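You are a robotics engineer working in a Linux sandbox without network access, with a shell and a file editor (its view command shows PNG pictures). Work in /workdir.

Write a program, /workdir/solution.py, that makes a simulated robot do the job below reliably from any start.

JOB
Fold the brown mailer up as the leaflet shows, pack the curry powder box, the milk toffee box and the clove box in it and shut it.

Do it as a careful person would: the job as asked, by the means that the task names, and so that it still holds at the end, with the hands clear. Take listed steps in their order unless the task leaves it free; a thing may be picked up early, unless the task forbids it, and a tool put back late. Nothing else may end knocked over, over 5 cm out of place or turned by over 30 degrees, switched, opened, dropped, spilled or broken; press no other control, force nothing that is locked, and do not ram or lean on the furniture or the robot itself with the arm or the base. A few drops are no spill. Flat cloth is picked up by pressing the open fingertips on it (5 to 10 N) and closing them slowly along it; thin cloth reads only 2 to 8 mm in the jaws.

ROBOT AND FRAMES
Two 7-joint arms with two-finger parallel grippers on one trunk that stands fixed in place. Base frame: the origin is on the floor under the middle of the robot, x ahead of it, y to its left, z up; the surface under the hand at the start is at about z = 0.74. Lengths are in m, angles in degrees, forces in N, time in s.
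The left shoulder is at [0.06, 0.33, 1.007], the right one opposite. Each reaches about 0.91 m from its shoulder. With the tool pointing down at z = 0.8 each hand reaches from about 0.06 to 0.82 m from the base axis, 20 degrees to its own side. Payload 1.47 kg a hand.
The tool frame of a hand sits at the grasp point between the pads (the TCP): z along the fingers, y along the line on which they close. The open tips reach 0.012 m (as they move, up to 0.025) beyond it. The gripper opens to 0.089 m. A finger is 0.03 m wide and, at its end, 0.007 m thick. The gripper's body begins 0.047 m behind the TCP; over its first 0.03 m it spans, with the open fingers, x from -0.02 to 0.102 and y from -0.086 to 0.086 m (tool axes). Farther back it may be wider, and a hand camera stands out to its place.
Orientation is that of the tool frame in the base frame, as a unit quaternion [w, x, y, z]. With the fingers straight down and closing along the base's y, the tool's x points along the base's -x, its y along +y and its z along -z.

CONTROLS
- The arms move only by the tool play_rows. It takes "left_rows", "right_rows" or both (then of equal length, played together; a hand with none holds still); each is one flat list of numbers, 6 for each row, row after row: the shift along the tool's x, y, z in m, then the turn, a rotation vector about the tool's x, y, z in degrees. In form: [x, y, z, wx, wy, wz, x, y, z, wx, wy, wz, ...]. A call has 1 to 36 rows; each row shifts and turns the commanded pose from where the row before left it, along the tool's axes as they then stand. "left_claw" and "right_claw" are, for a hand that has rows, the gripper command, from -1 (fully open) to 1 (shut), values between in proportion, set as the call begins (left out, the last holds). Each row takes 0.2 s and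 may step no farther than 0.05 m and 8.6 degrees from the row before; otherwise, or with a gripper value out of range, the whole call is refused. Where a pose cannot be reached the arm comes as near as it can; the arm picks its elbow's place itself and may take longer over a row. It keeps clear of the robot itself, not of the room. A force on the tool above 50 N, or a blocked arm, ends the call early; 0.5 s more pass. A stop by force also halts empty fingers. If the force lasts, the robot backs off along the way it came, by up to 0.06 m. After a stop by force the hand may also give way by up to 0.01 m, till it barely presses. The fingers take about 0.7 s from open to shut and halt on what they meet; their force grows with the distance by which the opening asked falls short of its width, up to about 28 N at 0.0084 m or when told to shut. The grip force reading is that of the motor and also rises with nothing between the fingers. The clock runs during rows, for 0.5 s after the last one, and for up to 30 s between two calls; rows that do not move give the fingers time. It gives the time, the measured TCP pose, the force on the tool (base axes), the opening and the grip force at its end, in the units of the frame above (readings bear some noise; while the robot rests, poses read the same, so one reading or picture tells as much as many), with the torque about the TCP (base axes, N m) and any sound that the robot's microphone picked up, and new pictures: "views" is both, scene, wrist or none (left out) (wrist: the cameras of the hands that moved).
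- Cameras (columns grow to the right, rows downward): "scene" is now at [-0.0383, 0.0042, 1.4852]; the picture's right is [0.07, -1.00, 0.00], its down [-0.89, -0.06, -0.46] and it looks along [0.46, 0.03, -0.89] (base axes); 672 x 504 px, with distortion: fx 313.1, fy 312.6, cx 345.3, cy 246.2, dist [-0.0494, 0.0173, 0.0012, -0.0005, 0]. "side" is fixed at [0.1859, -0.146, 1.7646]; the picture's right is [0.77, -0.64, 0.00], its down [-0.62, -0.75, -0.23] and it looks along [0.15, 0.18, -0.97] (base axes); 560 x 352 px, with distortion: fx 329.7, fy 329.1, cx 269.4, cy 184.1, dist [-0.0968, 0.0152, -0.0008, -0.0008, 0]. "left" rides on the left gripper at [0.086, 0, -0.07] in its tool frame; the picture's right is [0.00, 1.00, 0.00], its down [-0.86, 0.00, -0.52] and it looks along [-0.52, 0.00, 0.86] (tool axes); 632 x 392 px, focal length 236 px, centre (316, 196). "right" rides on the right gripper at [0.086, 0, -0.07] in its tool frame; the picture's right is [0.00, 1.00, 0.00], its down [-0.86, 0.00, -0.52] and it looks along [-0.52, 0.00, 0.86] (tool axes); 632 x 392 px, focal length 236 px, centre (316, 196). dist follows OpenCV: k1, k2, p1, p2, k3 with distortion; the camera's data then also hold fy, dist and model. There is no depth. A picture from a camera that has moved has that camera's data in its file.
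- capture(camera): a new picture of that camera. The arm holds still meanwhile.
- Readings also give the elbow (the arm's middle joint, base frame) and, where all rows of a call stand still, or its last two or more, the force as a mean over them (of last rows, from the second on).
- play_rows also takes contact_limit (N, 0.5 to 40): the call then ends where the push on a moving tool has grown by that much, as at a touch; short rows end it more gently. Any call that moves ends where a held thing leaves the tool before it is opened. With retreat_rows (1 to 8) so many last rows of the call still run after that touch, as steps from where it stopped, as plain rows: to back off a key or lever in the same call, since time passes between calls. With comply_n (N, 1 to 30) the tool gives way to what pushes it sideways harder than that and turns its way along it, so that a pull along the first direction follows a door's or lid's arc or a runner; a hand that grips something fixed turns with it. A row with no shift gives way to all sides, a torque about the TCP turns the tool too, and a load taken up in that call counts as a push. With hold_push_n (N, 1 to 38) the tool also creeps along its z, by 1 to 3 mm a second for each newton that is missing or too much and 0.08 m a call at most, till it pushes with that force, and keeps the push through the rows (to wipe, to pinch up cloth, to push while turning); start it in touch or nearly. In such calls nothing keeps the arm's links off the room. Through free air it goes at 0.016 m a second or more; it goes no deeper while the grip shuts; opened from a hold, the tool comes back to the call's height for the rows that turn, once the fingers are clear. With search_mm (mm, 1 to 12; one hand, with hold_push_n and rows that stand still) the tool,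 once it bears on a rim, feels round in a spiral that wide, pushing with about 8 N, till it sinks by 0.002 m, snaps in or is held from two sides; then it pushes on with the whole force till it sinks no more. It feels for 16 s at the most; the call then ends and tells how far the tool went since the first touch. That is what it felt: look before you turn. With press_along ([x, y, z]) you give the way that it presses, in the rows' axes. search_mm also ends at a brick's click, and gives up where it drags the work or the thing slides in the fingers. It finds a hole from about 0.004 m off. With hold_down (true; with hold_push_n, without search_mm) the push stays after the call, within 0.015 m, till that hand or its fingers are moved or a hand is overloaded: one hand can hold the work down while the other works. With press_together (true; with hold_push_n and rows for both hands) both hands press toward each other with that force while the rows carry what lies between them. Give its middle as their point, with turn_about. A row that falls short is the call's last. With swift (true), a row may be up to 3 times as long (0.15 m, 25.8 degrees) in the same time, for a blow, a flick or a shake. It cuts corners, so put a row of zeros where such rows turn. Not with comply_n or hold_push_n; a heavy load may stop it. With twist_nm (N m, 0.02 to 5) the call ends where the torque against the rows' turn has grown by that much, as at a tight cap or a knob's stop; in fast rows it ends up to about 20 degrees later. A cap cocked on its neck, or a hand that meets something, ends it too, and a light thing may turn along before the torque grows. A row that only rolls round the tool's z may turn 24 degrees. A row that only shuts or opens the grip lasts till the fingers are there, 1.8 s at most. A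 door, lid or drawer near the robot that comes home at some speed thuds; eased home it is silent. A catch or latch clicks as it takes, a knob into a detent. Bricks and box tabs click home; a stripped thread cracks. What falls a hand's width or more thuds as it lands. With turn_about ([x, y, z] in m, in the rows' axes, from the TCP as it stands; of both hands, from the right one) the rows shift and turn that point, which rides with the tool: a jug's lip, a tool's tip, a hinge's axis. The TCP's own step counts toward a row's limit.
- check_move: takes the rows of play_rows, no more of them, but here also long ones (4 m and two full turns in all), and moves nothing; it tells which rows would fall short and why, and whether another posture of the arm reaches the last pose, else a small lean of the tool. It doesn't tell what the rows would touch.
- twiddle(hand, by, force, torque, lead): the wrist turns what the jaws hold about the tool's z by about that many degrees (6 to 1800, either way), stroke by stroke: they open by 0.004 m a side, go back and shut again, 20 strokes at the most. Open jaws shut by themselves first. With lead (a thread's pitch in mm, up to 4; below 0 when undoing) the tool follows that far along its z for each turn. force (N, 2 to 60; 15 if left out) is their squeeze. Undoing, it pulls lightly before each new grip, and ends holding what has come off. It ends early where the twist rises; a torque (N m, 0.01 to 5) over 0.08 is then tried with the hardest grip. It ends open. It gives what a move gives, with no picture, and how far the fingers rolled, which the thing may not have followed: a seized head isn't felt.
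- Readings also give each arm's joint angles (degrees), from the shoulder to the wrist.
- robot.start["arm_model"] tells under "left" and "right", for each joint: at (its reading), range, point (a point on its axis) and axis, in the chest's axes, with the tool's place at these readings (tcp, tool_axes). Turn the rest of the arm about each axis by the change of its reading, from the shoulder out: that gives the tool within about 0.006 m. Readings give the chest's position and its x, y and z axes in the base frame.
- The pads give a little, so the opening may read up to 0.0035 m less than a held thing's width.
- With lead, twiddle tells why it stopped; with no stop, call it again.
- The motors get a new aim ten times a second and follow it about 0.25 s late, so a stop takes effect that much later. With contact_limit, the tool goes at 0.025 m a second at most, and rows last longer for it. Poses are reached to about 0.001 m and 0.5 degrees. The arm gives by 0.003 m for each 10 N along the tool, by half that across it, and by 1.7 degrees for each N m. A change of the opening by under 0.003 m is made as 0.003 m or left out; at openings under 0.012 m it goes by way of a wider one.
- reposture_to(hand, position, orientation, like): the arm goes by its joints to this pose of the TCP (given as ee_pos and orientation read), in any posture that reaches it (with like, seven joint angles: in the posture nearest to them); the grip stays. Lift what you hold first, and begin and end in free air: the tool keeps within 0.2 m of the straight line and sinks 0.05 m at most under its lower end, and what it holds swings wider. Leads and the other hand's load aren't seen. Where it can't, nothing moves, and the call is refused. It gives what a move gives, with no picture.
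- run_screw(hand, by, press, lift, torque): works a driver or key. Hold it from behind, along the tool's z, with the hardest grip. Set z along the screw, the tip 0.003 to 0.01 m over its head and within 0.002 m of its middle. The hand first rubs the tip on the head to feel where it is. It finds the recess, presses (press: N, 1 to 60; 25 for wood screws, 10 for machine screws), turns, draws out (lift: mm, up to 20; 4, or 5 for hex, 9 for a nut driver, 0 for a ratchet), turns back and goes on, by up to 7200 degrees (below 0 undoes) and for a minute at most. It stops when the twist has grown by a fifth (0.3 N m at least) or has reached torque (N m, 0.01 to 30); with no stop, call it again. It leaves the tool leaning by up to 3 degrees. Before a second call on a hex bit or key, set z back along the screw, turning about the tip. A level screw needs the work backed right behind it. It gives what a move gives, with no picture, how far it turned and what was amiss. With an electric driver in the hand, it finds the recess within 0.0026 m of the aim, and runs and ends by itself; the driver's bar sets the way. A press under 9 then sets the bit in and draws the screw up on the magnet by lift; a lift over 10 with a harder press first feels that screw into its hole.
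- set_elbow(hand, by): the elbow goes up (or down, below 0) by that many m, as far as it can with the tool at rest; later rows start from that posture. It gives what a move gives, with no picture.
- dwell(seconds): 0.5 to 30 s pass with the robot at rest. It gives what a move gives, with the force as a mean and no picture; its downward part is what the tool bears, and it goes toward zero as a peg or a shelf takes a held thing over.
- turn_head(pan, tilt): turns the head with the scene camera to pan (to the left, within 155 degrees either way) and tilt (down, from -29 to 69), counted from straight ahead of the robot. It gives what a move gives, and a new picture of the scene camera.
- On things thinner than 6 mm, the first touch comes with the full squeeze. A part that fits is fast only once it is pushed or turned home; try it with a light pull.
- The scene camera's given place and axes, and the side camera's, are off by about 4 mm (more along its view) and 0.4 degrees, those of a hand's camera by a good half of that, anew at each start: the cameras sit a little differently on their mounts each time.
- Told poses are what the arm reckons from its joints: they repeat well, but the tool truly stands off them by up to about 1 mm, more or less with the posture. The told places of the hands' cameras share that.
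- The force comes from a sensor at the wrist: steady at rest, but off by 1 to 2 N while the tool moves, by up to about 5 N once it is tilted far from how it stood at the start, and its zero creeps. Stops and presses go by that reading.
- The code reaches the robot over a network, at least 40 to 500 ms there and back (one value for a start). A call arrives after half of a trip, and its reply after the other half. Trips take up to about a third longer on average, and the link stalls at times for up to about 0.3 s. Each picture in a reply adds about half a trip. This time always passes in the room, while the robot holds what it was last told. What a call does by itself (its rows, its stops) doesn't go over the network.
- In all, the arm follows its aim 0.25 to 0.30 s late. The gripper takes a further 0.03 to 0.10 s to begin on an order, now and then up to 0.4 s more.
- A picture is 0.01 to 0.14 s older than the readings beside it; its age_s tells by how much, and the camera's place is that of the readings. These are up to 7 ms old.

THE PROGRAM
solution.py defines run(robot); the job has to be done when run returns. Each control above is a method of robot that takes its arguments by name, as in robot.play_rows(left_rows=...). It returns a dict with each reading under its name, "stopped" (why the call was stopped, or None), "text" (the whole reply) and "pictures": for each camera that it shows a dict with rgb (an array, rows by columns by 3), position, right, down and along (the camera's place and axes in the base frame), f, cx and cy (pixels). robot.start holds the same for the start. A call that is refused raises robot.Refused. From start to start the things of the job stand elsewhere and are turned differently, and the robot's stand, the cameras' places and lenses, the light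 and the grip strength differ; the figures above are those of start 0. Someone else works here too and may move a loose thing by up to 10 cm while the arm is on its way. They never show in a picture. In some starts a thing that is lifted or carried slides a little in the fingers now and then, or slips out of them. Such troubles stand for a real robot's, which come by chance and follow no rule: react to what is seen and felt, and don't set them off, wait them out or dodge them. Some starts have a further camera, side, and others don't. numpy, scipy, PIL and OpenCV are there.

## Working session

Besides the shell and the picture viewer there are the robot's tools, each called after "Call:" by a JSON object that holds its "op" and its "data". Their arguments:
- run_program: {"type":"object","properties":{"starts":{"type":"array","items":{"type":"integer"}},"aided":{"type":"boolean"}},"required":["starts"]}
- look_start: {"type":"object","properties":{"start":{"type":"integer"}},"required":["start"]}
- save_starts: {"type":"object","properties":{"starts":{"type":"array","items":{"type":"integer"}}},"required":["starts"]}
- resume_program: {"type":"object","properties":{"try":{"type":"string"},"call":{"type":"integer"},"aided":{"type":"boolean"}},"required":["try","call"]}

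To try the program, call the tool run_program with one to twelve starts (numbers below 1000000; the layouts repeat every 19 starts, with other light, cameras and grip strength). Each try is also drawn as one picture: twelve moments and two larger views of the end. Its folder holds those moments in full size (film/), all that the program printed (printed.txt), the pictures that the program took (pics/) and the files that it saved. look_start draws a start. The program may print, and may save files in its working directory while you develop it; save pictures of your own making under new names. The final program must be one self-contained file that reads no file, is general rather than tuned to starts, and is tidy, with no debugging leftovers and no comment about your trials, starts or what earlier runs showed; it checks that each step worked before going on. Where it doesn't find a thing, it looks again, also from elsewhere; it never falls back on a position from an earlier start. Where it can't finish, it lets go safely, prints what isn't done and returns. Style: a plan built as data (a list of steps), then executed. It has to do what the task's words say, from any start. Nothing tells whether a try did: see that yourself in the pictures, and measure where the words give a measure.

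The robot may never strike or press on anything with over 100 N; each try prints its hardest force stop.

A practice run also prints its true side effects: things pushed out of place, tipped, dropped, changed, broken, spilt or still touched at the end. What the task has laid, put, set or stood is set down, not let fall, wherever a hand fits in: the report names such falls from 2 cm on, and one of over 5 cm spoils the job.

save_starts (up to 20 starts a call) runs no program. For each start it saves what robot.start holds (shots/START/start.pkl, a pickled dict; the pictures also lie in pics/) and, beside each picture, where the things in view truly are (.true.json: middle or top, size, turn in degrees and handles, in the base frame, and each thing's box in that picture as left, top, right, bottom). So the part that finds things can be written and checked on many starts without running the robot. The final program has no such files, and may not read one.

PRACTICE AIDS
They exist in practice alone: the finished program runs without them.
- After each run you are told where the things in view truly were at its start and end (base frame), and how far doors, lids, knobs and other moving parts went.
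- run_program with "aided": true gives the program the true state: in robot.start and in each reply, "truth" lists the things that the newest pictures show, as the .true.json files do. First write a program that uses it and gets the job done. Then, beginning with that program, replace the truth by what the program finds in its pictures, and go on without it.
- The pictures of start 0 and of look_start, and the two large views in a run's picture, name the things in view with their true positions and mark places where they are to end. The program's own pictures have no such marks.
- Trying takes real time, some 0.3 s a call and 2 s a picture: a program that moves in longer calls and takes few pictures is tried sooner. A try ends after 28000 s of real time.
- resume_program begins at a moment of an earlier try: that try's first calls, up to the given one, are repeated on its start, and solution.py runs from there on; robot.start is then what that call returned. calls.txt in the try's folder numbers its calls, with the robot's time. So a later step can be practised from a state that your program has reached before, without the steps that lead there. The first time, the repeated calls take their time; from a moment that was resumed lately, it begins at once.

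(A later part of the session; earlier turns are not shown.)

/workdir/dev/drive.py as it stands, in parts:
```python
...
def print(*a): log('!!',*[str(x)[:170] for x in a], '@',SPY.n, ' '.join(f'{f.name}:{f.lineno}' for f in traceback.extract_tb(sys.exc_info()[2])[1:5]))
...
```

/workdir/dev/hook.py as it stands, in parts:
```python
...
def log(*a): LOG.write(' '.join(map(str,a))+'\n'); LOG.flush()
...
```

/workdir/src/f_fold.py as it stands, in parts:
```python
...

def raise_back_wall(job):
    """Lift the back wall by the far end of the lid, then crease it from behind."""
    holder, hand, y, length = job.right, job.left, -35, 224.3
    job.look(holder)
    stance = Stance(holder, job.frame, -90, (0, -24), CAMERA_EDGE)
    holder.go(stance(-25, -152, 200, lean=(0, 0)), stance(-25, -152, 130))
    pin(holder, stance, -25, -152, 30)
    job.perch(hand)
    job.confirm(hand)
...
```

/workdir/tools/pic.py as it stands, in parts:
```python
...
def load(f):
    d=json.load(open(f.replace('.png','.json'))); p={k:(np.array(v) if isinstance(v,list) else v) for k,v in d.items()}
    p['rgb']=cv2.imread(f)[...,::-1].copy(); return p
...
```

```bash
cd /workdir && for s in 1 3 4 7 9 13 14; do echo "## $s"; grep "^== [0-9]\|PLACE\|GAUGE" runs/051_start$s/log.txt | sed 's/ crowding/ cr/; s/  */ /g' | awk '/^==/{printf "\n[%s] ",$2; next}{printf "%s |",substr($0,1,95)}' | cut -c1-420 | head -9; done
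```

```text
## 1

[0] 
[1]  GAUGE {'front wall': 84} F=83 lFE=-1 rFE=-1 |
[2]  PLACE [396.1 158.5 -32.5] -> [300.1 214.5 -8. ] cr [1.] [29.3] depth [105.7] | GAUGE {'back wall': 85} lBE=-3 lFE=-1 Lid=1 rBE=-3 rFE=-1 rW=1 rTop=1 T=1 |
[3]  PLACE [288.4 220.4 -4. ] -> [344.4 108.4 -8. ] cr [0.] [0.] depth [150.1] | PLACE [343. 108.9 -7.5] -> None cr [0.] [0.] depth [148.7] | GAUGE {'right back ear': 65} lBE=-3 rBE=75 rFE=81 rW=1 rTop=1 T=1 | GAUGE {'right front ear': 80} lBE=-3 rBE=75 rFE=81 rW=1 rTop=1 T=1 |
[4]  PLACE [343.2 108.6 -7.6] -> None cr [0.] [0.] depth [149.] | GAUGE {'left back ear': 80} lBE=75 lFE=79 rBE=75 rFE=81 rW=1 T=1 | GAUGE {'left front ear': 80} lBE=75 lFE=79 rBE=75 rFE=81 rW=1 T=1 |
[5]  PLACE [343.7 109.5 -7.6] -> [367.7 117.5 0. ] cr [0.] [0.] depth [173.5] |
## 3

[0] 
[1]  GAUGE {'front wall': 84} F=84 lFE=-6 rFE=-6 |
[2]  PLACE [346.7 213.4 21.6] -> [290.7 253.4 0. ] cr [0.5] [36.] depth [97.] | GAUGE {'back wall': 80} lBE=-1 lFE=-6 Lid=1 rBE=-1 rFE=-6 rW=-2 rTop=1 T=1 |
[3]  PLACE [280.6 257.6 3.6] -> [328.6 249.6 12. ] cr [0.] [2.5] depth [134.8] | GAUGE {'right back ear': 80} lFE=-6 rBE=78 rFE=82 rW=-2 rTop=1 T=1 | GAUGE {'right front ear': 80} lFE=-6 rBE=78 rFE=82 rW=-2 rTop=1 T=1 |
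[4]  PLACE [329.1 248.3 12. ] -> None cr [0.] [8.2] depth [135.3] | GAUGE {'left back ear': 80} lBE=77 lFE=-6 rBE=78 rFE=81 rW=-2 T=1 | GAUGE {'left front ear': 0} lBE=77 lFE=-6 rBE=78 rFE=81 rW=-2 T=1 | PLACE [329.1 250.4 12. ] -> None cr [0.1] [8.1] depth [135.3] | GAUGE {'left back ear': 70} lBE=77 lFE=-6 rBE=78 rFE=81 rW=-2 T=1 | GAUGE {'left front ear': 0} lBE=77 lFE=-6 rBE=78 rFE=81 rW=-2 T=1 | PLACE [330.5 251
## 4

[0] 
[1]  GAUGE {'front wall': 84} F=83 lFE=-1 rFE=-1 |
[2]  PLACE [464.6 201. -20.4] -> [384.6 177. 0. ] cr [0.] [0.] depth [89.] | GAUGE {'back wall': 0} F=83 rTop=1 | PLACE [379.8 178.6 2.3] -> None cr [0.] [0.] depth [84.2] | GAUGE {'back wall': 5} F=83 rTop=1 | PLACE [374.4 182. 5.8] -> None cr [0.] [0.] depth [78.7] | GAUGE {'back wall': 5} F=83 rTop=1 |
## 7

[0] 
[1]  GAUGE {'front wall': 84} F=84 lFE=-6 rFE=-6 |
[2]  PLACE [394.6 92.6 4.1] -> [330.6 164.6 0. ] cr [0.] [1.] depth [84.6] | GAUGE {'back wall': 75} lFE=-6 Lid=1 rFE=-6 rW=-7 rTop=1 T=1 |
[3]  PLACE [317.4 168.6 4.5] -> [341.4 160.6 4. ] cr [0.] [0.] depth [95.4] | GAUGE {'right back ear': 60} lFE=-5 rBE=73 rFE=82 rW=-7 rTop=1 | GAUGE {'right front ear': 80} lFE=-5 rBE=73 rFE=82 rW=-7 rTop=1 | PLACE [338.5 159.7 4.3] -> None cr [0.] [0.] depth [92.6] | GAUGE {'right back ear': 25} lFE=-5 rBE=50 rFE=82 rW=-7 rTop=1 | GAUGE {'right front ear': 80} lFE=-5 rBE=50 rFE=82 rW=-7 rTop=1 | PLACE [340.2 158.7 4
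## 9

[0] 
[1]  GAUGE {'front wall': 84} F=84 lFE=-8 rFE=-8 |
[2]  PLACE [350.6 156.7 -5.6] -> [302.6 172.7 0. ] cr [0.] [36.] depth [108.7] | GAUGE {'back wall': 0} F=84 lFE=-8 rFE=-8 rTop=1 | PLACE [293.8 176.3 3.2] -> None cr [0.] [12.2] depth [99.9] | GAUGE {'back wall': 0} F=84 lFE=-8 rFE=-8 rTop=1 | PLACE [287.3 179.2 6. ] -> [303.3 171.2 0. ] cr [0.] [36.] depth [109.4] | GAUGE {'back wall': 80} lBE=-4 lFE=-8 rBE=-4 rFE=-8 rTop=1 T=1 |
[3]  PLACE [289.1 176.6 4.9] -> [345.1 144.6 0. ] cr [0.] [0.] depth [151.2] | GAUGE {'right back ear': 80} lBE=-4 lFE=-8 rBE=77 rFE=81 rTop=1 T=1 | GAUGE {'right front ear': 80} lBE=-4 lFE=-8 rBE=77 rFE=81 rTop=1 T=1 |
[4]  PLACE [344.9 144.4 0.5] -> None cr [0.] [1.5] depth [150.9] | GAUGE {'left back ear': 70} lBE=76 lFE=81 rBE=77 rFE=81 T=1 | GAUGE {'left front ear': 80} lBE=76 lFE=81 rBE=77 rFE=81 T=1 |
[5]  PLACE [346.4 145.2 0.6] -> None cr [0.] [0.] depth [152.4] | GAUGE {'left wall': 90, 'left ridge': 90, 'left lining': 90} lBE=90 lFE=90 lI=96 lO=90 lTop=83 |
[6]  PLACE [351.2 148.9 0.2] -> [391.2 180.9 0. ] cr [0.] [0.] depth [197.3] | GAUGE {'right wall': 90, 'right ridge': 90, 'right lining': 90} lFE=90 lI=94 lO=90 lTop=86 rI= |
[7]  PLACE [391.6 179.8 0.1] -> None cr [0.] [0.] depth [197.7] | PLACE [391.5 179.7 -0.1] -> [391.5 243.7 0. ] cr [0.] [6.1] depth [197.6] |
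## 13

[0] 
[1]  GAUGE {'front wall': 84} F=84 lFE=-6 rFE=-6 |
[2]  PLACE [429.5 161.3 12.7] -> [341.5 169.3 0. ] cr [0.] [0.] depth [93.2] | GAUGE {'back wall': 85} lBE=-6 lFE=-6 Lid=1 rBE=-6 rFE=-6 rW=1 rTop=1 T=1 |
[3]  PLACE [331.4 172.2 3.8] -> [355.4 156.2 0. ] cr [0.] [0.] depth [107.1] | GAUGE {'right back ear': 80} lBE=-6 lFE=-6 rBE=77 rFE=80 rTop=1 T=1 | GAUGE {'right front ear': 80} lBE=-6 lFE=-6 rBE=77 rFE=80 rTop=1 T=1 |
[4]  PLACE [356.1 154.7 -0.1] -> None cr [0.] [0.] depth [107.9] | GAUGE {'left back ear': 80} lBE=77 lFE=80 rBE=77 rFE=80 T=1 | GAUGE {'left front ear': 80} lBE=77 lFE=80 rBE=77 rFE=80 T=1 |
[5]  PLACE [357.1 155.1 0. ] -> None cr [0.] [0.] depth [108.8] | GAUGE {'left wall': 90, 'left ridge': 90, 'left lining': 90} lBE=90 lFE=90 lI=94 lO=90 lTop=85 |
[6]  PLACE [361.9 158.8 0.1] -> [393.9 198.8 0. ] cr [0.] [0.] depth [145.7] | GAUGE {'right wall': 90, 'right ridge': 90, 'right lining': 90} lFE=90 lI=90 lO=90 lTop=90 rI= |
[7]  PLACE [398.9 199. 0.4] -> None cr [0.] [0.5] depth [150.7] |
## 14

[0] 
[1]  GAUGE {'front wall': 84} F=82 lFE=-1 rFE=-1 |
[2]  PLACE [421.5 272.2 7.1] -> [341.5 240.2 0. ] cr [6.1] [0.] depth [93.2] | GAUGE {'back wall': 0} F=82 lFE=-1 rFE=-1 rTop=1 | PLACE [332. 245.4 3.7] -> None cr [0.5] [0.] depth [83.7] | GAUGE {'back wall': 0} F=82 rTop=1 | PLACE [323.9 247.8 7.3] -> [347.9 239.8 -4. ] cr [4.8] [1.] depth [99.6] | GAUGE {'back wall': 95} Lid=19 rW=1 rTop=1 T=1 |
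[3]  PLACE [335.7 245.2 0.1] -> None cr [0.5] [1.] depth [87.4] | GAUGE {'right back ear': 0} Lid=82 rI=1 rTop=1 T=2 | GAUGE {'right front ear': 0} Lid=82 rI=1 rTop=1 T=2 | PLACE [352.7 228.6 -0.6] -> [368.7 236.6 8. ] cr [0.2] [0.] depth [120.4] | GAUGE {'right back ear': 5} rFE=79 rI=1 T=1 | GAUGE {'right front ear': 80} rFE=79 rI=1 T=1 | PLACE [366.4 235.5 8.2] -> None cr [4.8] [0.] depth [118.1] | GAUGE {'right b
```

View /workdir/runs/051_start1/film.png

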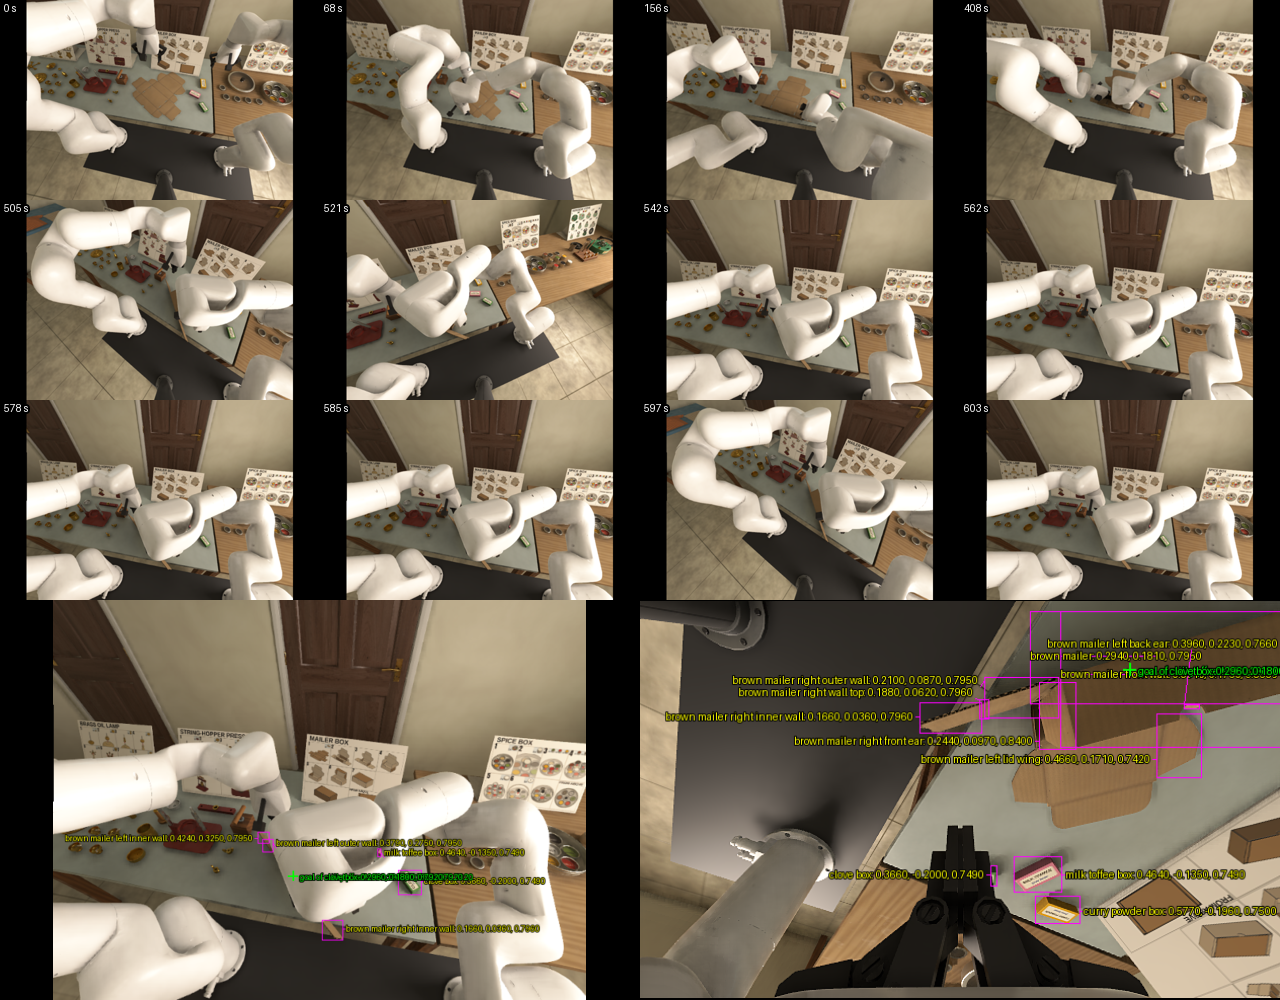

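```bash
cd /workdir && awk '/^== 2/,/GAUGE/' runs/051_start4/log.txt | grep -v "perch\|make_room\|grip_front\|grasp" | cut -c1-130 | sed 's/raise_back_wall/B/'; echo; awk '/^== 2/,/GAUGE/' runs/051_start13/log.txt | grep "pry\|back_wall\|>>" | cut -c1-130 | sed 's/raise_back_wall/B/' | head -24
```

```text
== 2 raise the back wall n 59 t 146
   >> 61 r [464.6 201.  -20.4] err [ 0.4  0.8 -0.2] sup 0.93 [0.2 0.3 0.1] F=83 lFE=-1 rFE=-1
   PLACE [464.6 201.  -20.4] -> [384.6 177.    0. ] crowding [0.] [0.] depth [89.]
   >> 69 r [384.  175.9  -0.2] err [ 0.8  0.4 -0.1] sup 0.98 [0.2 0.3 0.1] F=83 rFE=-1
   >> 70 r [383.9 176.   -0.2] err [ 0.6  0.4 -0.1] sup 0.97 [0.1 0.3 0.1] F=83 rFE=-1
71 B r[-24.6 -136.9 156.9] F[-0.2 -0.1 -0.2]  
72 B r[-25.2 -137.9 135.3] F[-0.4 -0.2 -0.6]  
73 pin r[-24.4 -138.6 45.1] F[-0.2 -0.3 -0.2]  
74 pin r[-25.3 -138.7 18.8] F[-0.3 -0.3 -0.2]  
75 pin r[-24.7 -138.9 8.7] F[0.1 0. 0.3] TOUCH 
76 pin r[-24. -138.1 8. ] F[-7.9 -3.8 24.4]  
   >> 78 l [385.3 177.   -0. ] err [0.9 1.  0.1] sup 0.97 [0.2 0.3 0.1] F=83 lFE=-1 rFE=-1 rTop=2
79 B l[304.3 -35.5 81.6] F[0.3 0.2 -0.2] g39.9 (31)  
80 pry l[306.5 -37. 33.7] F[-0.1 -0.1 -0.1] g39.9 (31)  
81 pry l[304.7 -36.1 5.5] F[0.2 0.1 0. ] (31)  
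82 pry l[304.8 -36.2 -0.1] F[0.4 0.3 0. ] (30) TOUCH 
83 pry l[304.4 -36.1 0.8] F[0.2 -0.2 -0.1] (31)  
84 pry l[297.7 -35.8 0.4] F[0.1 0. -0.3] (30) TOUCH 
85 pry l[296.9 -35.1 0.3] F[2.1 0.3 -0.3] (30)  
86 pry l[295.2 -33.2 6.7] F[3.1 0.9 -0.2] (30)  
87 pry l[293.7 -37.2 5.3] F[3.7 0.7 0.1] (30)  
88 pry l[283.9 -33.9 7.3] F[1.6 -0.4 2.6] (29)  
89 pry l[269.3 -36. 6.4] F[1.1 0.2 2.7] (29)  
90 pry l[264.9 -35.3 2.5] F[2.2 -1.1 3.6] (29)  
91 B l[262.4 -34.9 11.3] F[0.1 0. -0.3] (29)  
92 B l[260.4 -34.9 31.3] F[-0. -0.1 -0.2] (29)  
93 B l[255.4 -34.8 47. ] F[0. 0. -0.3] (29)  
94 B l[248.8 -35. 62.5] F[0.1 -0. -0.3] (29)  
95 B l[241.6 -34.9 77.4] F[-0.1 0.1 -0.2] (29)  
96 B l[231.9 -35. 95.7] F[0.1 0. -0.4] (29)  
97 B l[218. -35.6 116.1] F[0.1 0.1 -0.3] (29)  
98 B l[199.8 -35.1 138. ] F[0. -0. -0.3] (29)  
99 B l[63.7 -35.5 210.2] F[0.1 0. -0.3] (29)  
100 B l[-41.1 -35.1 187.2] F[-0.2 -0. -0.4] (29)  
101 B l[-56.5 -34.9 177.4] F[0.1 0.1 -0.3] g0.0 (28)  
102 B l[20.3 -34.8 47.8] F[-0.1 -0. -0.4] (29)  
103 B l[6.9 -35.4 37.4] F[0.1 -0.1 -0.2] (30)  
104 B l[-22. -35.9 2.2] F[2.1 2.9 8.7] (30)  
105 B l[125.6 -35.5 50.2] F[0. -0.2 0.1] (30)  
107 B r[-25.9 -138.6 113.3] F[-0.3 0.2 -0.1]  
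   >> 110 r [379.9 178.2   2.3] err [1.  0.1 0.1] sup 0.94 [0.2 0.6 0.1] F=83 rTop=1
   GAUGE {'back wall': 0} F=83 rTop=1

   >> 54 r [429.5 161.3  12.7] err [ 0.5 -1.1 -0.2] sup 1.00 [0.2 0.3 0.1] F=84 lFE=-6 rFE=-6
   >> 62 r [340.7 169.1  -0. ] err [ 0.8 -1.2 -0. ] sup 0.98 [0.2 0.3 0.1] F=84 lFE=-6 rFE=-6
   >> 63 r [340.6 169.   -0. ] err [ 0.7 -1.2 -0. ] sup 0.97 [0.2 0.3 0.1] F=84 lFE=-6 rFE=-6
64 B r[-24.8 -137.5 157.7] F[-0.1 0.5 -0.3]  
65 B r[-24.9 -137.6 136.3] F[-0.2 0.4 0.1]  
   >> 71 l [341.8 171.7  -0.1] err [ 1.6  0.9 -0.1] sup 0.96 [0.2 0.3 0.1] F=84 lFE=-6 rFE=-6 rTop=2
72 B l[303.4 -34.5 78.8] F[0.2 0. -1. ] g40.1 (30)  
73 pry l[304.2 -35.4 31.8] F[0.1 -0.3 -0.2] g40.1 (30)  
74 pry l[304.6 -35.9 5.4] F[0.4 -0.2 -0.2] (30)  
75 pry l[304. -35.8 0.2] F[-0.1 -0.6 -0.2] (30) TOUCH 
76 pry l[305. -36.8 0.7] F[-0.2 -1. 0. ] (30)  
77 pry l[297.7 -35.7 0.5] F[1.2 -0.1 -0.4] (30) TOUCH 
78 pry l[297.7 -35.7 1.3] F[2.5 0. -0.3] (30)  
79 pry l[296.6 -34. 6. ] F[3.3 0.3 -0.1] (30)  
80 pry l[295.3 -36.2 5.8] F[2.9 0.3 0.7] (30)  
81 pry l[291.4 -33. 6.2] F[1.6 0.2 0.6] (29)  
82 pry l[289.5 -36.8 5.8] F[0.9 -0.1 -0.2] (29)  
83 pry l[287.9 -33.1 2.9] F[5. 0.2 -0.2] (28)  
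84 B l[286.6 -33.6 13.9] F[4.1 2.5 -0.3] (29)  
85 B l[283.8 -34.7 30.3] F[3.8 1.9 -0.1] (29)  
86 B l[279.8 -35. 45.8] F[3.6 1.3 -0.1] (29)  
87 B l[274.6 -35.2 60.9] F[2.8 0.8 -0.3] (29)  
88 B l[267.9 -36.4 76.2] F[2.6 0.6 -0.2] (28)  
89 B l[259. -35.1 95.2] F[1.2 -0. -0.8] (28)  
```

```bash
cd /workdir && ls runs | tail -22 | tr '\n' ' '; for r in 049_start9 049_start0 049_start7 051_start1 051_start3 051_start7 051_start9 051_start14; do echo "## $r"; python3 - $r <<'E'
import sys,re
L=open(f'/workdir/runs/{sys.argv[1]}/log.txt').read().split('\n'); out=''; 
for i,l in enumerate(L):
    m=re.match(r'\d+ (\w+) .*?([lr])\[(\S+) (\S+) (\S+?) ?\] F\[(\S+) (\S+) (\S+?) ?\]',l)
    if m and m[1]=='pry' and float(m[3])>250 and float(m[5])<14 and i+1<len(L): 
        if float(m[3])>302: out+='' if out.endswith('\n') or not out else '\n'; continue
        out+=f'{m[2]}{float(m[3])-15:.0f}/{float(m[6]):.1f},{float(m[8]):.1f} '
print(out)
E
done; grep -n "pin" runs/049_start9/log.txt | head -12 | cut -c1-100
```

```text
047_start9 048_start9 049_start0 049_start14 049_start7 049_start9 050_start1 050_start13 050_start14 050_start2 050_start3 050_start4 050_start7 050_start9 051_start1 051_start13 051_start14 051_start2 051_start3 051_start4 051_start7 051_start9 ## 049_start9
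l283/1.6,0.7 l283/2.7,0.5 l282/2.4,2.5 l280/4.2,-0.1 l277/1.4,2.0 l275/0.9,-0.2 l274/5.6,0.3 
## 049_start0
l283/0.8,-0.5 l283/2.5,-0.3 l282/3.4,-0.6 l281/3.2,-0.3 l277/3.3,-0.1 l275/0.7,-0.7 l274/4.3,-0.2 
## 049_start7
l284/1.4,-0.1 l284/2.4,-0.1 l283/2.7,0.5 l282/2.6,-0.3 l278/3.2,0.1 l277/-0.1,1.9 l276/4.0,0.0 
## 051_start1
l284/1.2,0.3 l284/2.2,0.1 l283/3.2,0.3 l281/3.2,0.1 l277/1.9,-0.3 l275/1.7,0.1 l274/5.4,0.2 
## 051_start3
l284/1.3,0.1 l284/2.6,0.1 l283/1.4,1.1 l282/2.7,-0.1 l278/2.7,-0.3 l277/1.3,0.0 l276/5.3,0.0 
## 051_start7
l284/1.4,-0.1 l284/2.4,-0.1 l282/2.7,0.0 l281/2.8,0.9 l279/2.3,0.3 l278/3.1,-0.1 l275/4.8,0.0 
## 051_start9
l283/1.0,0.2 l283/2.3,0.7 l281/3.6,0.4 l279/4.1,0.6 l277/2.2,2.2 l274/0.7,1.3 l269/2.2,3.1 
l284/1.6,0.5 l284/2.6,0.7 l283/2.5,0.7 l281/3.3,-0.4 l278/1.3,1.9 l276/1.6,0.0 l272/2.3,3.5 
l284/0.9,-0.1 l283/2.7,-0.1 l282/3.1,0.5 l280/2.8,-0.3 l276/3.0,0.6 l274/0.4,1.5 l273/3.8,0.7 
## 051_start14
l283/0.7,0.0 l283/2.5,0.1 l282/1.7,0.0 l280/3.2,0.1 l277/3.5,-0.3 l274/0.6,2.3 l269/1.0,3.1 
l283/1.0,-0.1 l283/2.5,-0.4 l282/2.7,-1.0 l281/3.3,-0.3 l277/2.8,-0.8 l276/1.9,0.3 l275/5.8,-0.5 
l283/1.8,-0.1 l283/2.0,-0.1 l280/3.5,-0.3 l280/2.3,0.0 l278/3.6,-0.8 l276/0.9,-0.2 l275/6.2,0.0 
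28:33 pin l[26.8 19.5 39.9] F[0.6 0.7 1.5]  
29:34 pin l[27.7 19. 13. ] F[1.1 0.6 1.8]  
30:35 pin l[27.4 18.8 7.7] F[0.7 1.1 2.3] TOUCH 
31:36 pin l[27.4 19. 5.6] F[-6. 2.1 22.1]  
69:71 pin r[-25.9 -131.4 46.8] F[-0.7 -0.7 -0.3]  
70:72 pin r[-25.6 -131.5 20. ] F[-0.5 -0.7 0.1]  
71:73 pin r[-25.7 -131.2 10. ] F[-0.2 -1. 0.5] TOUCH 
72:74 pin r[-25.6 -130.9 9.5] F[-5.2 -7.5 25.5]  
122:121 pin l[-14.3 39.4 42.5] F[0.8 0.6 0.4]  
123:122 pin l[-14.4 39.7 15.6] F[0.3 0.6 0.6]  
124:123 pin l[-14.3 39.7 4.3] F[1. 0.8 1.3] TOUCH 
125:124 pin l[-13.8 39.5 3.2] F[-6.7 3.8 23.3]  
```

```bash
cd /workdir && grep "raise_back_wall\|>>" runs/051_start14/log.txt | sed -n '24,66p' | cut -c1-120 | sed 's/raise_back_wall/B/'
```

```text
96 B l[25.7 -35.4 36.3] F[0.4 -0.2 0.1] (29)  
97 B l[-2.6 -35.5 2.5] F[2.4 3. 8.4] (29)  
98 B l[126.3 -34.6 48. ] F[0.4 -0.4 -0.3] ERR[-4 0 -7 0 0 0] J[29 10 -13 133 6 43 12] (29)  
100 B r[-24.2 -139.7 111.8] F[0.2 -0.3 0.2]  
   >> 103 r [332.2 245.2   3.7] err [ 1.1 -1.5 -0.1] sup 0.98 [0.2 0.5 0.1] F=82 lFE=-1 rFE=-1 rTop=1
   >> 104 r [332.  245.4   3.7] err [ 0.9 -1.3 -0.1] sup 0.99 [0.1 0.3 0.1] F=82 lFE=-1 rFE=-1 rTop=1
   >> 105 r [332.  245.4   3.7] err [ 0.9 -1.3 -0.1] sup 0.99 [0.1 0.3 0.1] F=82 lFE=-1 rFE=-1 rTop=1
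106 B r[-24.2 -136.7 158.3] F[0.4 -0.1 -0.1]  
107 B r[-25.7 -138.6 136.5] F[-0.5 -0.4 -0.8]  
   >> 113 l [331.6 248.1   3.7] err [-0.2  0.7 -0.1] sup 0.97 [0.1 0.3 0.1] F=82 lFE=-1 rFE=-1 rTop=2
114 B l[304.3 -35.2 80.8] F[0.4 -0.4 -0.3] g40.0 (32)  
126 B l[289.2 -32.8 14. ] F[5.7 2.3 -0.7] (30)  
127 B l[287.4 -33.3 30.5] F[5.8 2.1 -0.4] (30)  
128 B l[284.5 -33.3 46.5] F[5.5 1.6 -0. ] (30)  
129 B l[279.8 -33.8 62.6] F[6.5 1.8 0.3] (30)  
130 B l[275.3 -34.2 76.9] F[4.9 1.6 0.3] (30)  
131 B l[266.9 -34. 95.2] F[5. 0.9 0.2] (30)  
132 B l[253.4 -35.5 114.8] F[1.1 -0.3 -0.5] (30)  
133 B l[236.7 -35.5 138.1] F[0.2 -0.5 -0.7] (29)  
134 B l[101.3 -35.3 210.5] F[0.5 -0.6 -0.5] (29)  
135 B l[-3.2 -35.7 189. ] F[0.5 -0.4 -0.6] (29)  
136 B l[-19.1 -35.7 179.2] F[0.4 -0.6 -0.6] g0.0 (28)  
137 B l[56.8 -35.9 46.9] F[0.3 -0.7 -0.4] (29)  
138 B l[43.4 -35.4 36.2] F[0.4 -0.7 -0.4] (29)  
139 B l[15.4 -36. 2.5] F[3.3 1.8 7.7] (29)  
140 B l[127. -35. 48.2] F[0.3 -0.7 -0.9] ERR[-3 0 -7 0 1 0] J[48 10 -34 134 11 44 10] (28)  
142 B r[-23.3 -140.3 111.5] F[0.1 -0.5 0. ]  
   >> 145 r [323.9 247.4   7.2] err [ 0.9 -0.6  0.1] sup 0.98 [0.2 0.5 0.1] F=82 rTop=1
   >> 146 r [323.9 247.8   7.3] err [ 0.9 -0.2  0.2] sup 0.81 [0.2 0.3 0.1] F=82 rTop=1
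   >> 154 r [345.3 239.5  -4.1] err [ 1.2 -0.8 -0. ] sup 0.83 [0.2 0.3 0.1] F=82 rTop=1
   >> 155 r [345.3 239.5  -4.1] err [ 1.2 -0.8 -0. ] sup 0.82 [0.2 0.4 0.1] F=82 rTop=1
156 B r[-25.2 -136.8 178.9] F[0. -0.4 0.1]  
157 B r[-24.4 -137.8 136.6] F[-0. -0.9 0.4]  
   >> 163 l [345.8 241.9  -4.2] err [0.4 0.3 0.1] sup 0.76 [0.2 0.4 0.1] F=82 rW=1 rTop=2
164 B l[304.3 -33.7 83.1] F[0.7 -0.6 0. ] g40.0 (30)  
176 B l[288.8 -33.6 13.7] F[5.1 1.2 -0.2] (29)  
177 B l[286.5 -34. 29.5] F[5.2 1.2 -0.2] (29)  
178 B l[283.2 -34.6 45.4] F[4.4 0.4 -0.1] (29)  
179 B l[278.1 -34.9 61.3] F[4.5 0.5 -0. ] (29)  
180 B l[272.7 -36. 76.5] F[3.1 -0.2 -0.4] (29)  
181 B l[263.3 -36. 94.1] F[3.1 -0.4 -0.6] (29)  
182 B l[251.9 -35.1 116.3] F[2.4 -1. -0.9] (29)  
183 B l[233.8 -35.1 138.2] F[2.8 -1.3 -0.2] (29)  
```

```bash
cd /workdir && cat tools/grip.py | head -30; cat tools/rig.py | head -40; ls runs/051_start14/film | head -20; python3 -c "
import pickle,pprint
S=pickle.load(open('shots/9/start.pkl','rb')); 
for k,v in S['arm_model']['right'].items(): print(k,str(v)[:900])"
```

```text
import pickle,sys,cv2,numpy as np
sys.path.insert(0,'tools'); from mont import mont
from scipy.spatial.transform import Rotation as Rot
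out=pickle.load(open(sys.argv[1]+'/g.pkl','rb')); ims=[]
for k,(p,pos,q) in enumerate(out):
    R=Rot.from_quat([q[1],q[2],q[3],q[0]]).as_matrix(); pos=np.array(pos)
    ax=0 if abs(R[0,0])>0.7 else 1
    S=4 if k<5 else 2; W=100 if k<5 else 200
    a,z=np.meshgrid(np.arange(-W*S*0.7,W*S*0.7)/S,np.arange((35-W*1.3)*S,35*S)/S)
    toward=R[:,1-ax]*np.sign((p['position']-pos)@R[:,1-ax])
    X=pos+a[...,None]*R[:,ax]/1000+z[...,None]*R[:,2]/1000+toward*([0.006,0.026,.015,.015,.015,0,0][k])-p['position']
    d=X@p['along']; im=cv2.remap(p['rgb'],(p['cx']-.5+p['f']*(X@p['right'])/d).astype('f4'),(p['cy']-.5+p['f']*(X@p['down'])/d).astype('f4'),cv2.INTER_CUBIC)
    im=(255*(im/255.)**0.5).astype('u1')[...,::-1].copy()
    st=10 if k<5 else 50
    for v in range(-300,300,st):
        x=int((v+W*.7)*S); y=int((v-35+W*1.3)*S)
        cv2.line(im,(x,im.shape[0]-12),(x,im.shape[0]),(0,0,255),1); cv2.line(im,(0,y),(im.shape[1],y),(0,0,255) if v==0 else (200,120,0),1); cv2.putText(im,str(v),(2,y),0,.35,(0,0,0))
    ims.append(im)
cv2.imwrite('pics/a.png',mont([ims[i] for i in (0,2,3,4,5,6)],3))
import pickle,numpy as np,glob
from scipy.spatial.transform import Rotation as Rot
np.set_printoptions(suppress=True,precision=0,linewidth=200)
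M=pickle.load(open('/workdir/shots/9/start.pkl','rb'))['arm_model']; CH=np.array([0,0,1007.])
def fk(side,J):
    m=M[side]; P=np.array(m['point']+[m['tcp']])*1000; A=np.array(m['axis']); T=np.array(m['tool_axes']).T.copy()
    for i in range(7):
        R=Rot.from_rotvec(A[i]/np.linalg.norm(A[i])*(J[i]-m['at'][i]),degrees=True).as_matrix()
        P[i+1:]=(P[i+1:]-P[i])@R.T+P[i]; A[i+1:]=A[i+1:]@R.T; T=R@T
    return P+CH,A,T
def chain(P):
    pts=[P[0],P[2],P[3],P[4],P[6]+(P[6]-P[7])/150*97,P[6],P[6]+(P[7]-P[6])*.5]
    return np.concatenate([np.linspace(a,b,12) for a,b in zip(pts,pts[1:])])
def gap(JL,JR):
    a,b=chain(fk('left',JL)[0]),chain(fk('right',JR)[0]); D=np.linalg.norm(a[:,None]-b,axis=2); i,j=np.unravel_index(D.argmin(),D.shape)
    return D.min(),i/12,j/12
if __name__=='__main__':
    import sys
    for run in sys.argv[1:]:
        T=pickle.load(open(f'runs/{run}/track.pkl','rb')); J={}; worst={}
        for n,who,h,pose,g,j,el,place in T:
            J[h]=j
            if len(J)==2:
                d=gap(J['left'],J['right'])
                if d[0]<worst.get(who,(999,))[0]: worst[who]=(*d,n)
        print(run,' '.join(f'{k}:{v[0]:.0f}({v[1]:.1f},{v[2]:.1f})@{v[3]}' for k,v in worst.items() if v[0]<220))
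        print(fk('left',J['left'])[0][[3,4,7]].ravel(),fk('right',J['right'])[0][[3,4,7]].ravel())
00_0s.png
01_22s.png
02_63s.png
03_89s.png
04_118s.png
05_173s.png
06_222s.png
07_318s.png
08_405s.png
09_503s.png
10_692s.png
11_701s.png
at [55.19, -10.45, -25.56, 114.83, -4.85, 74.81, -148.83]
range [[-175.0, 175.0], [-116.0, 118.0], [-175.0, 175.0], [-3.0, 181.0], [-175.0, 175.0], [-95.0, 178.0], [-175.0, 175.0]]
point [[0.06, -0.33, 0.0], [0.06, -0.33, 0.0], [0.0297, -0.3736, 0.2881], [0.0749, -0.3483, 0.2967], [0.378, -0.1718, 0.2806], [0.378, -0.1718, 0.2806], [0.4429, -0.1328, 0.1834]]
axis [[0.0, 0.0, 1.0], [-0.821, 0.5709, 0.0], [-0.1035, -0.1489, 0.9834], [-0.4984, 0.8634, 0.0783], [0.8246, 0.5, -0.2645], [-0.5193, 0.8546, -0.0033], [-0.0004, -0.0042, -1.0]]
slides [False, False, False, False, False, False, False]
tcp [0.4429, -0.1334, 0.0336]
tool_axes [[-1.0, -0.002, 0.0004], [-0.002, 1.0, -0.0042], [-0.0004, -0.0042, -1.0]]
```

```bash
cd /workdir && cat > tools/joints.py <<'E'
import pickle,numpy as np,glob,sys,collections
np.set_printoptions(suppress=True,precision=0,linewidth=200)
D=collections.defaultdict(list)
for run in sum([glob.glob(f'/workdir/runs/{int(a):03d}_*') for a in sys.argv[1:]],[]):
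    try: T=pickle.load(open(run+'/track.pkl','rb'))
    except: continue
    for n,who,h,pose,g,j,el,place in T:
        if j[5]<-60 and who!='fold_ear': break
        D[who,h[0]].append(j)
for k,v in D.items():
    v=np.array(v); print(f'{k[0][:16]:16s}',k[1],' '.join(f'{a:4.0f}:{b:<4.0f}' for a,b in zip(v.min(0),v.max(0))))
E
python3 tools/joints.py 51; python3 - <<'E'
import pickle,numpy as np
np.set_printoptions(suppress=True,precision=0,linewidth=200)
for s,a,b in((1,120,136),):
  for n,who,h,pose,g,j,el,place in pickle.load(open(f'/workdir/runs/051_start{s}/track.pkl','rb')):
    if a<=n<=b and h=='right': print(n,who,pose,j,el*1000)
E
```

```text
stand_aside      l   30:80    -79:-33   -61:-23   104:133   -56:-17    88:126  -175:-150
stand_aside      r  -83:92    -42:52    -55:136    91:128   -38:6      82:99   -143:-105
perch            l   12:94   -100:-17   -76:-13   119:161   -60:-9     63:123  -176:-117
survey           l   15:131   -66:13   -121:13    106:168   -67:17     22:108  -174:26  
survey           r  -80:109   -46:50    -72:119    45:128   -22:47     66:92   -163:47  
perch            r  -44:160   -25:43   -113:111    90:136   -42:20     61:85   -150:-89 
raise_front_wall l   -1:141   -41:20   -136:-5    112:161    -6:52     45:80    -50:-11 
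pin              l    1:153   -96:28   -149:-5    114:178   -95:69     12:92   -160:-27 
raise_front_wall r   18:115     6:49    -57:49     76:138   -38:40     32:62   -160:-53 
pry              r    7:112    10:56    -72:46     79:143   -46:53     21:68   -167:-23 
grip_front_wall  r   21:132     7:49    -75:44     94:134   -35:64     24:54    -89:28  
grasp            r  -94:128   -35:63    -77:138    91:153   -66:78     11:70   -161:127 
make_room        r    4:137    -6:42    -86:59    107:139   -37:65     21:58    -74:14  
raise_back_wall  r  -24:138   -40:71   -110:77    121:153     5:91     20:92     78:150 
pin              r  -73:136   -36:74    -93:132   108:151   -20:108     9:82     66:153 
raise_back_wall  l  -83:161   -82:40   -127:108    70:163   -83:63     21:98   -176:55  
pry              l  -19:170   -90:45   -134:28     68:170   -88:17     10:92   -176:-47 
fold_ears        l   27:84    -96:-22   -73:-4    160:175   -79:-2     32:96   -153:-108
fold_ear         r  -16:171   -53:62   -129:68    109:170   -53:176   -47:64   -129:147 
ears_in          r   15:135    -5:36    -97:37    108:131   -12:39     54:66    -72:-34 
fold_ears        r  -63:137   -26:63   -101:118   107:133   -13:79     35:74     98:148 
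fold_ear         l  -25:89   -116:8     -88:-8    150:181   -79:95     20:112  -142:-42 
ears_in          l   21:57    -65:-32   -47:-17   154:160   -42:-11    58:81    -78:-53 
fold_left_wall   r  -21:145   -24:70   -112:73     91:140     0:77     36:98     94:129 
hold_front_wall  r  -66:133   -35:63    -87:126   119:125    40:78     40:72    103:123 
lift_side_wall   l    9:83    -66:10   -101:-8    148:166   -65:46     30:71   -161:-51 
let_go_of_wall   r  -66:133   -36:63    -88:126   117:130   -66:78     39:72    -91:124 
fold_left_wall   l   32:84    -52:-23   -68:-16   162:166   -66:-18    28:57   -147:-111
lock_side_wall   l   30:89    -60:-10   -82:-14   159:169   -78:-16    15:70   -151:-106
grip_side_wall   l   28:86    -56:-6    -89:-17   158:171   -80:-17    10:59   -160:-109
grasp            l   28:86    -46:-6    -89:-18   137:171   -80:-12    10:63   -160:-54 
make_room        l   28:82    -60:-10   -84:-22   156:167   -78:-20    14:67   -157:-107
fold_right_wall  l   33:87    -43:-5    -89:-30   158:165   -80:-17     9:43   -160:-114
lift_side_wall   r  -43:126    -3:35    -93:74    109:150   -42:90      2:60   -136:-32 
fold_right_wall  r    9:92     31:32    -40:51    109:112   -42:19     44:49   -136:-97 
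lock_side_wall   r    2:94     22:36    -44:58    106:116   -48:23     35:54   -140:-93 
let_go_of_wall   l   30:87    -53:-4    -90:-25   157:166   -82:-17     8:60   -161:-113
pick_up          r  -25:92    -28:42    -48:68     88:158   -58:22     10:85   -173:16  
pack             r  -28:91     -4:60    -44:74     69:158   -67:15     10:70   -160:10  
box_inside       r   26:90     29:48    -35:57     74:94    -56:4      56:78   -122:-91 
let_go           l   12:156  -116:-30   -91:-22    62:181   -94:-11    67:112  -170:-98 
let_go           r  -90:134   -36:54   -117:132    84:137   -48:95     24:85   -121:152 
push_onto_table  r   21:105     9:62    -50:57     71:136   -48:45     30:71   -141:-90 
fold_wing        r  -94:-43   -26:84     77:138    83:141   -68:18     12:80   -132:134 
fold_wing        l   54:70    -98:-22   -93:-28   128:157   -52:-12    59:76   -158:-53 
grip_side_wall   r  -14:-5     28:33     65:77    130:130   -66:-56    46:50    -85:-78 
fold_flap        r   -4:-4     34:34     65:65    130:130   -65:-65    46:46    -78:-78 
fold_flap        l   25:79    -52:-22   -51:3     127:176   -65:-12    24:76   -129:-3  
shut_lid         r -107:-90   -42:-35   128:133    78:104    50:58     60:86     10:14  
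shut_lid         l   48:76    -91:-43   -57:-41   152:180   -54:-32    23:84   -133:-113
121 fold_ear [ 395. -110.  903.  -12.  -30.  -34.] [  5. -25.  33. 160. 107.  20. -46.] [ -25. -309. 1291.]
122 fold_ear [400. -70. 799. -12. -30. -34.] [ -10.    8.   45.  147.  160.   18. -114.] [ 141. -307. 1293.]
123 fold_ear [404. -41. 774. -12. -30. -34.] [  -2.   17.   38.  142.  172.   20. -129.] [ 186. -303. 1276.]
124 fold_ear [340.  28. 771. -37. -21. -40.] [ 31.  15.  19. 141. 163.  20. -77.] [ 157. -252. 1277.]
125 fold_ear [341.  28. 771. -37. -21. -40.] [ 31.  15.  19. 141. 163.  20. -77.] [ 157. -252. 1277.]
126 fold_ear [344. -33. 772. -30. -26. -32.] [ 34.   9.  11. 147. 171.  17. -96.] [ 133. -268. 1289.]
127 fold_ear [311. -90. 853. -30. -26. -32.] [ 44. -18.   6. 160. 145.   4. -63.] [  25. -356. 1302.]
128 fold_ear [222. -76. 903. -52. -11.  -8.] [131. -21. -54. 140. 144. -47. -27.] [ 140. -359. 1292.]
129 fold_ear [228. -36. 797. -52. -11.  -8.] [ 93.  10. -27. 136. 173. -23. -55.] [  79. -231. 1287.]
130 fold_ear [231.  -7. 772. -52. -11.  -8.] [ 85.  18. -19. 130. 176. -21. -56.] [  89. -194. 1270.]
131 fold_ear [315.  39. 772. -53. -11.  -8.] [ 52.  29.  11. 112. 157. -29. -47.] [ 167. -177. 1239.]
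132 fold_ear [315.  39. 772. -52. -11.  -8.] [ 52.  29.  11. 112. 157. -29. -47.] [ 167. -177. 1239.]
133 fold_ear [298. -20. 771. -53. -11.  -8.] [ 49.  20.  12. 126. 156. -23. -47.] [ 149. -211. 1265.]
134 fold_ear [290. -78. 852. -53. -11.  -8.] [ 32.   2.  19. 134. 172. -31. -70.] [ 100. -284. 1298.]
135 perch [301. -37. 964. 104.  -0.   0.] [  -6.   64.  106.  110.  119.  -94. -175.] [ 322. -307. 1146.]
```

```bash
cd /workdir && sed -n '25,29p' runs/051_start2/calls.txt | cut -c1-420; grep "^2[2-8] " runs/051_start2/log.txt | cut -c1-150; python3 - <<'E'
import pickle,numpy as np
np.set_printoptions(suppress=True,precision=0,linewidth=200)
for s,a,b in((2,18,28),):
  for n,who,h,pose,g,j,el,place in pickle.load(open(f'/workdir/runs/051_start{s}/track.pkl','rb')):
    if a<=n<=b: print(n,who,h,pose,j,el*1000)
E
```

```text
25 50.9 s play_rows
26 53.5 s play_rows
27 54.6 s play_rows
28 56.9 s play_rows
29 58.2 s play_rows
22 perch r[-19.6 -149.8 200.3] F[0.4 -0. 0. ] g0.0  
24 push_onto_table r[1. 0.5 20.9] F[-0.3 -0.1 0.7] g70.0  
25 push_onto_table r[1. 0.6 2.8] F[0.1 -0. 0.4] TOUCH 
26 push_onto_table r[-142.8 -0. 7.7] F[-0.1 -0.1 -0.3]  
27 push_onto_table r[-143. -0.2 4.1] F[0.2 -0.5 -0.2] ERR[-29 -10 3 0 0 0] J[29 34 48 123 -39 40 -95]  
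28 perch l[-20. 150. 199.7] F[0. 0. 0.] g0.0  
19 survey right [393.  93. 984.  -0.   0.   0.] [-66. -46.  92.  95.  47.  85.  22.] [  22. -113. 1207.]
21 survey right [ 302.  -67. 1083.  180.   -0.    0.] [  -0.  -31.   36.  120.   17.   86. -150.] [ -54. -299. 1280.]
22 perch right [338.  39. 965. 180.   0.  -0.] [  -4.   -2.   56.  119.    2.   63. -128.] [  82. -288. 1301.]
24 push_onto_table right [310. 188. 780. 198.   0.   0.] [  27.   44.   44.  100.  -38.   52. -110.] [ 249. -192. 1191.]
25 push_onto_table right [310. 188. 761. 198.   0.   0.] [  28.   46.   43.  100.  -39.   50. -109.] [ 253. -187. 1183.]
26 push_onto_table right [174. 142. 766. 198.   0.   0.] [ 29.  33.  48. 123. -39.  41. -95.] [ 207. -205. 1233.]
27 push_onto_table right [174. 142. 763. 198.   0.   0.] [ 29.  34.  48. 123. -39.  40. -95.] [ 208. -203. 1232.]
28 perch left [ 243.  323.  964. -180.   -0.   -0.] [  45.  -74.  -28.  160.  -27.   92. -144.] [-115.  537. 1130.]
```

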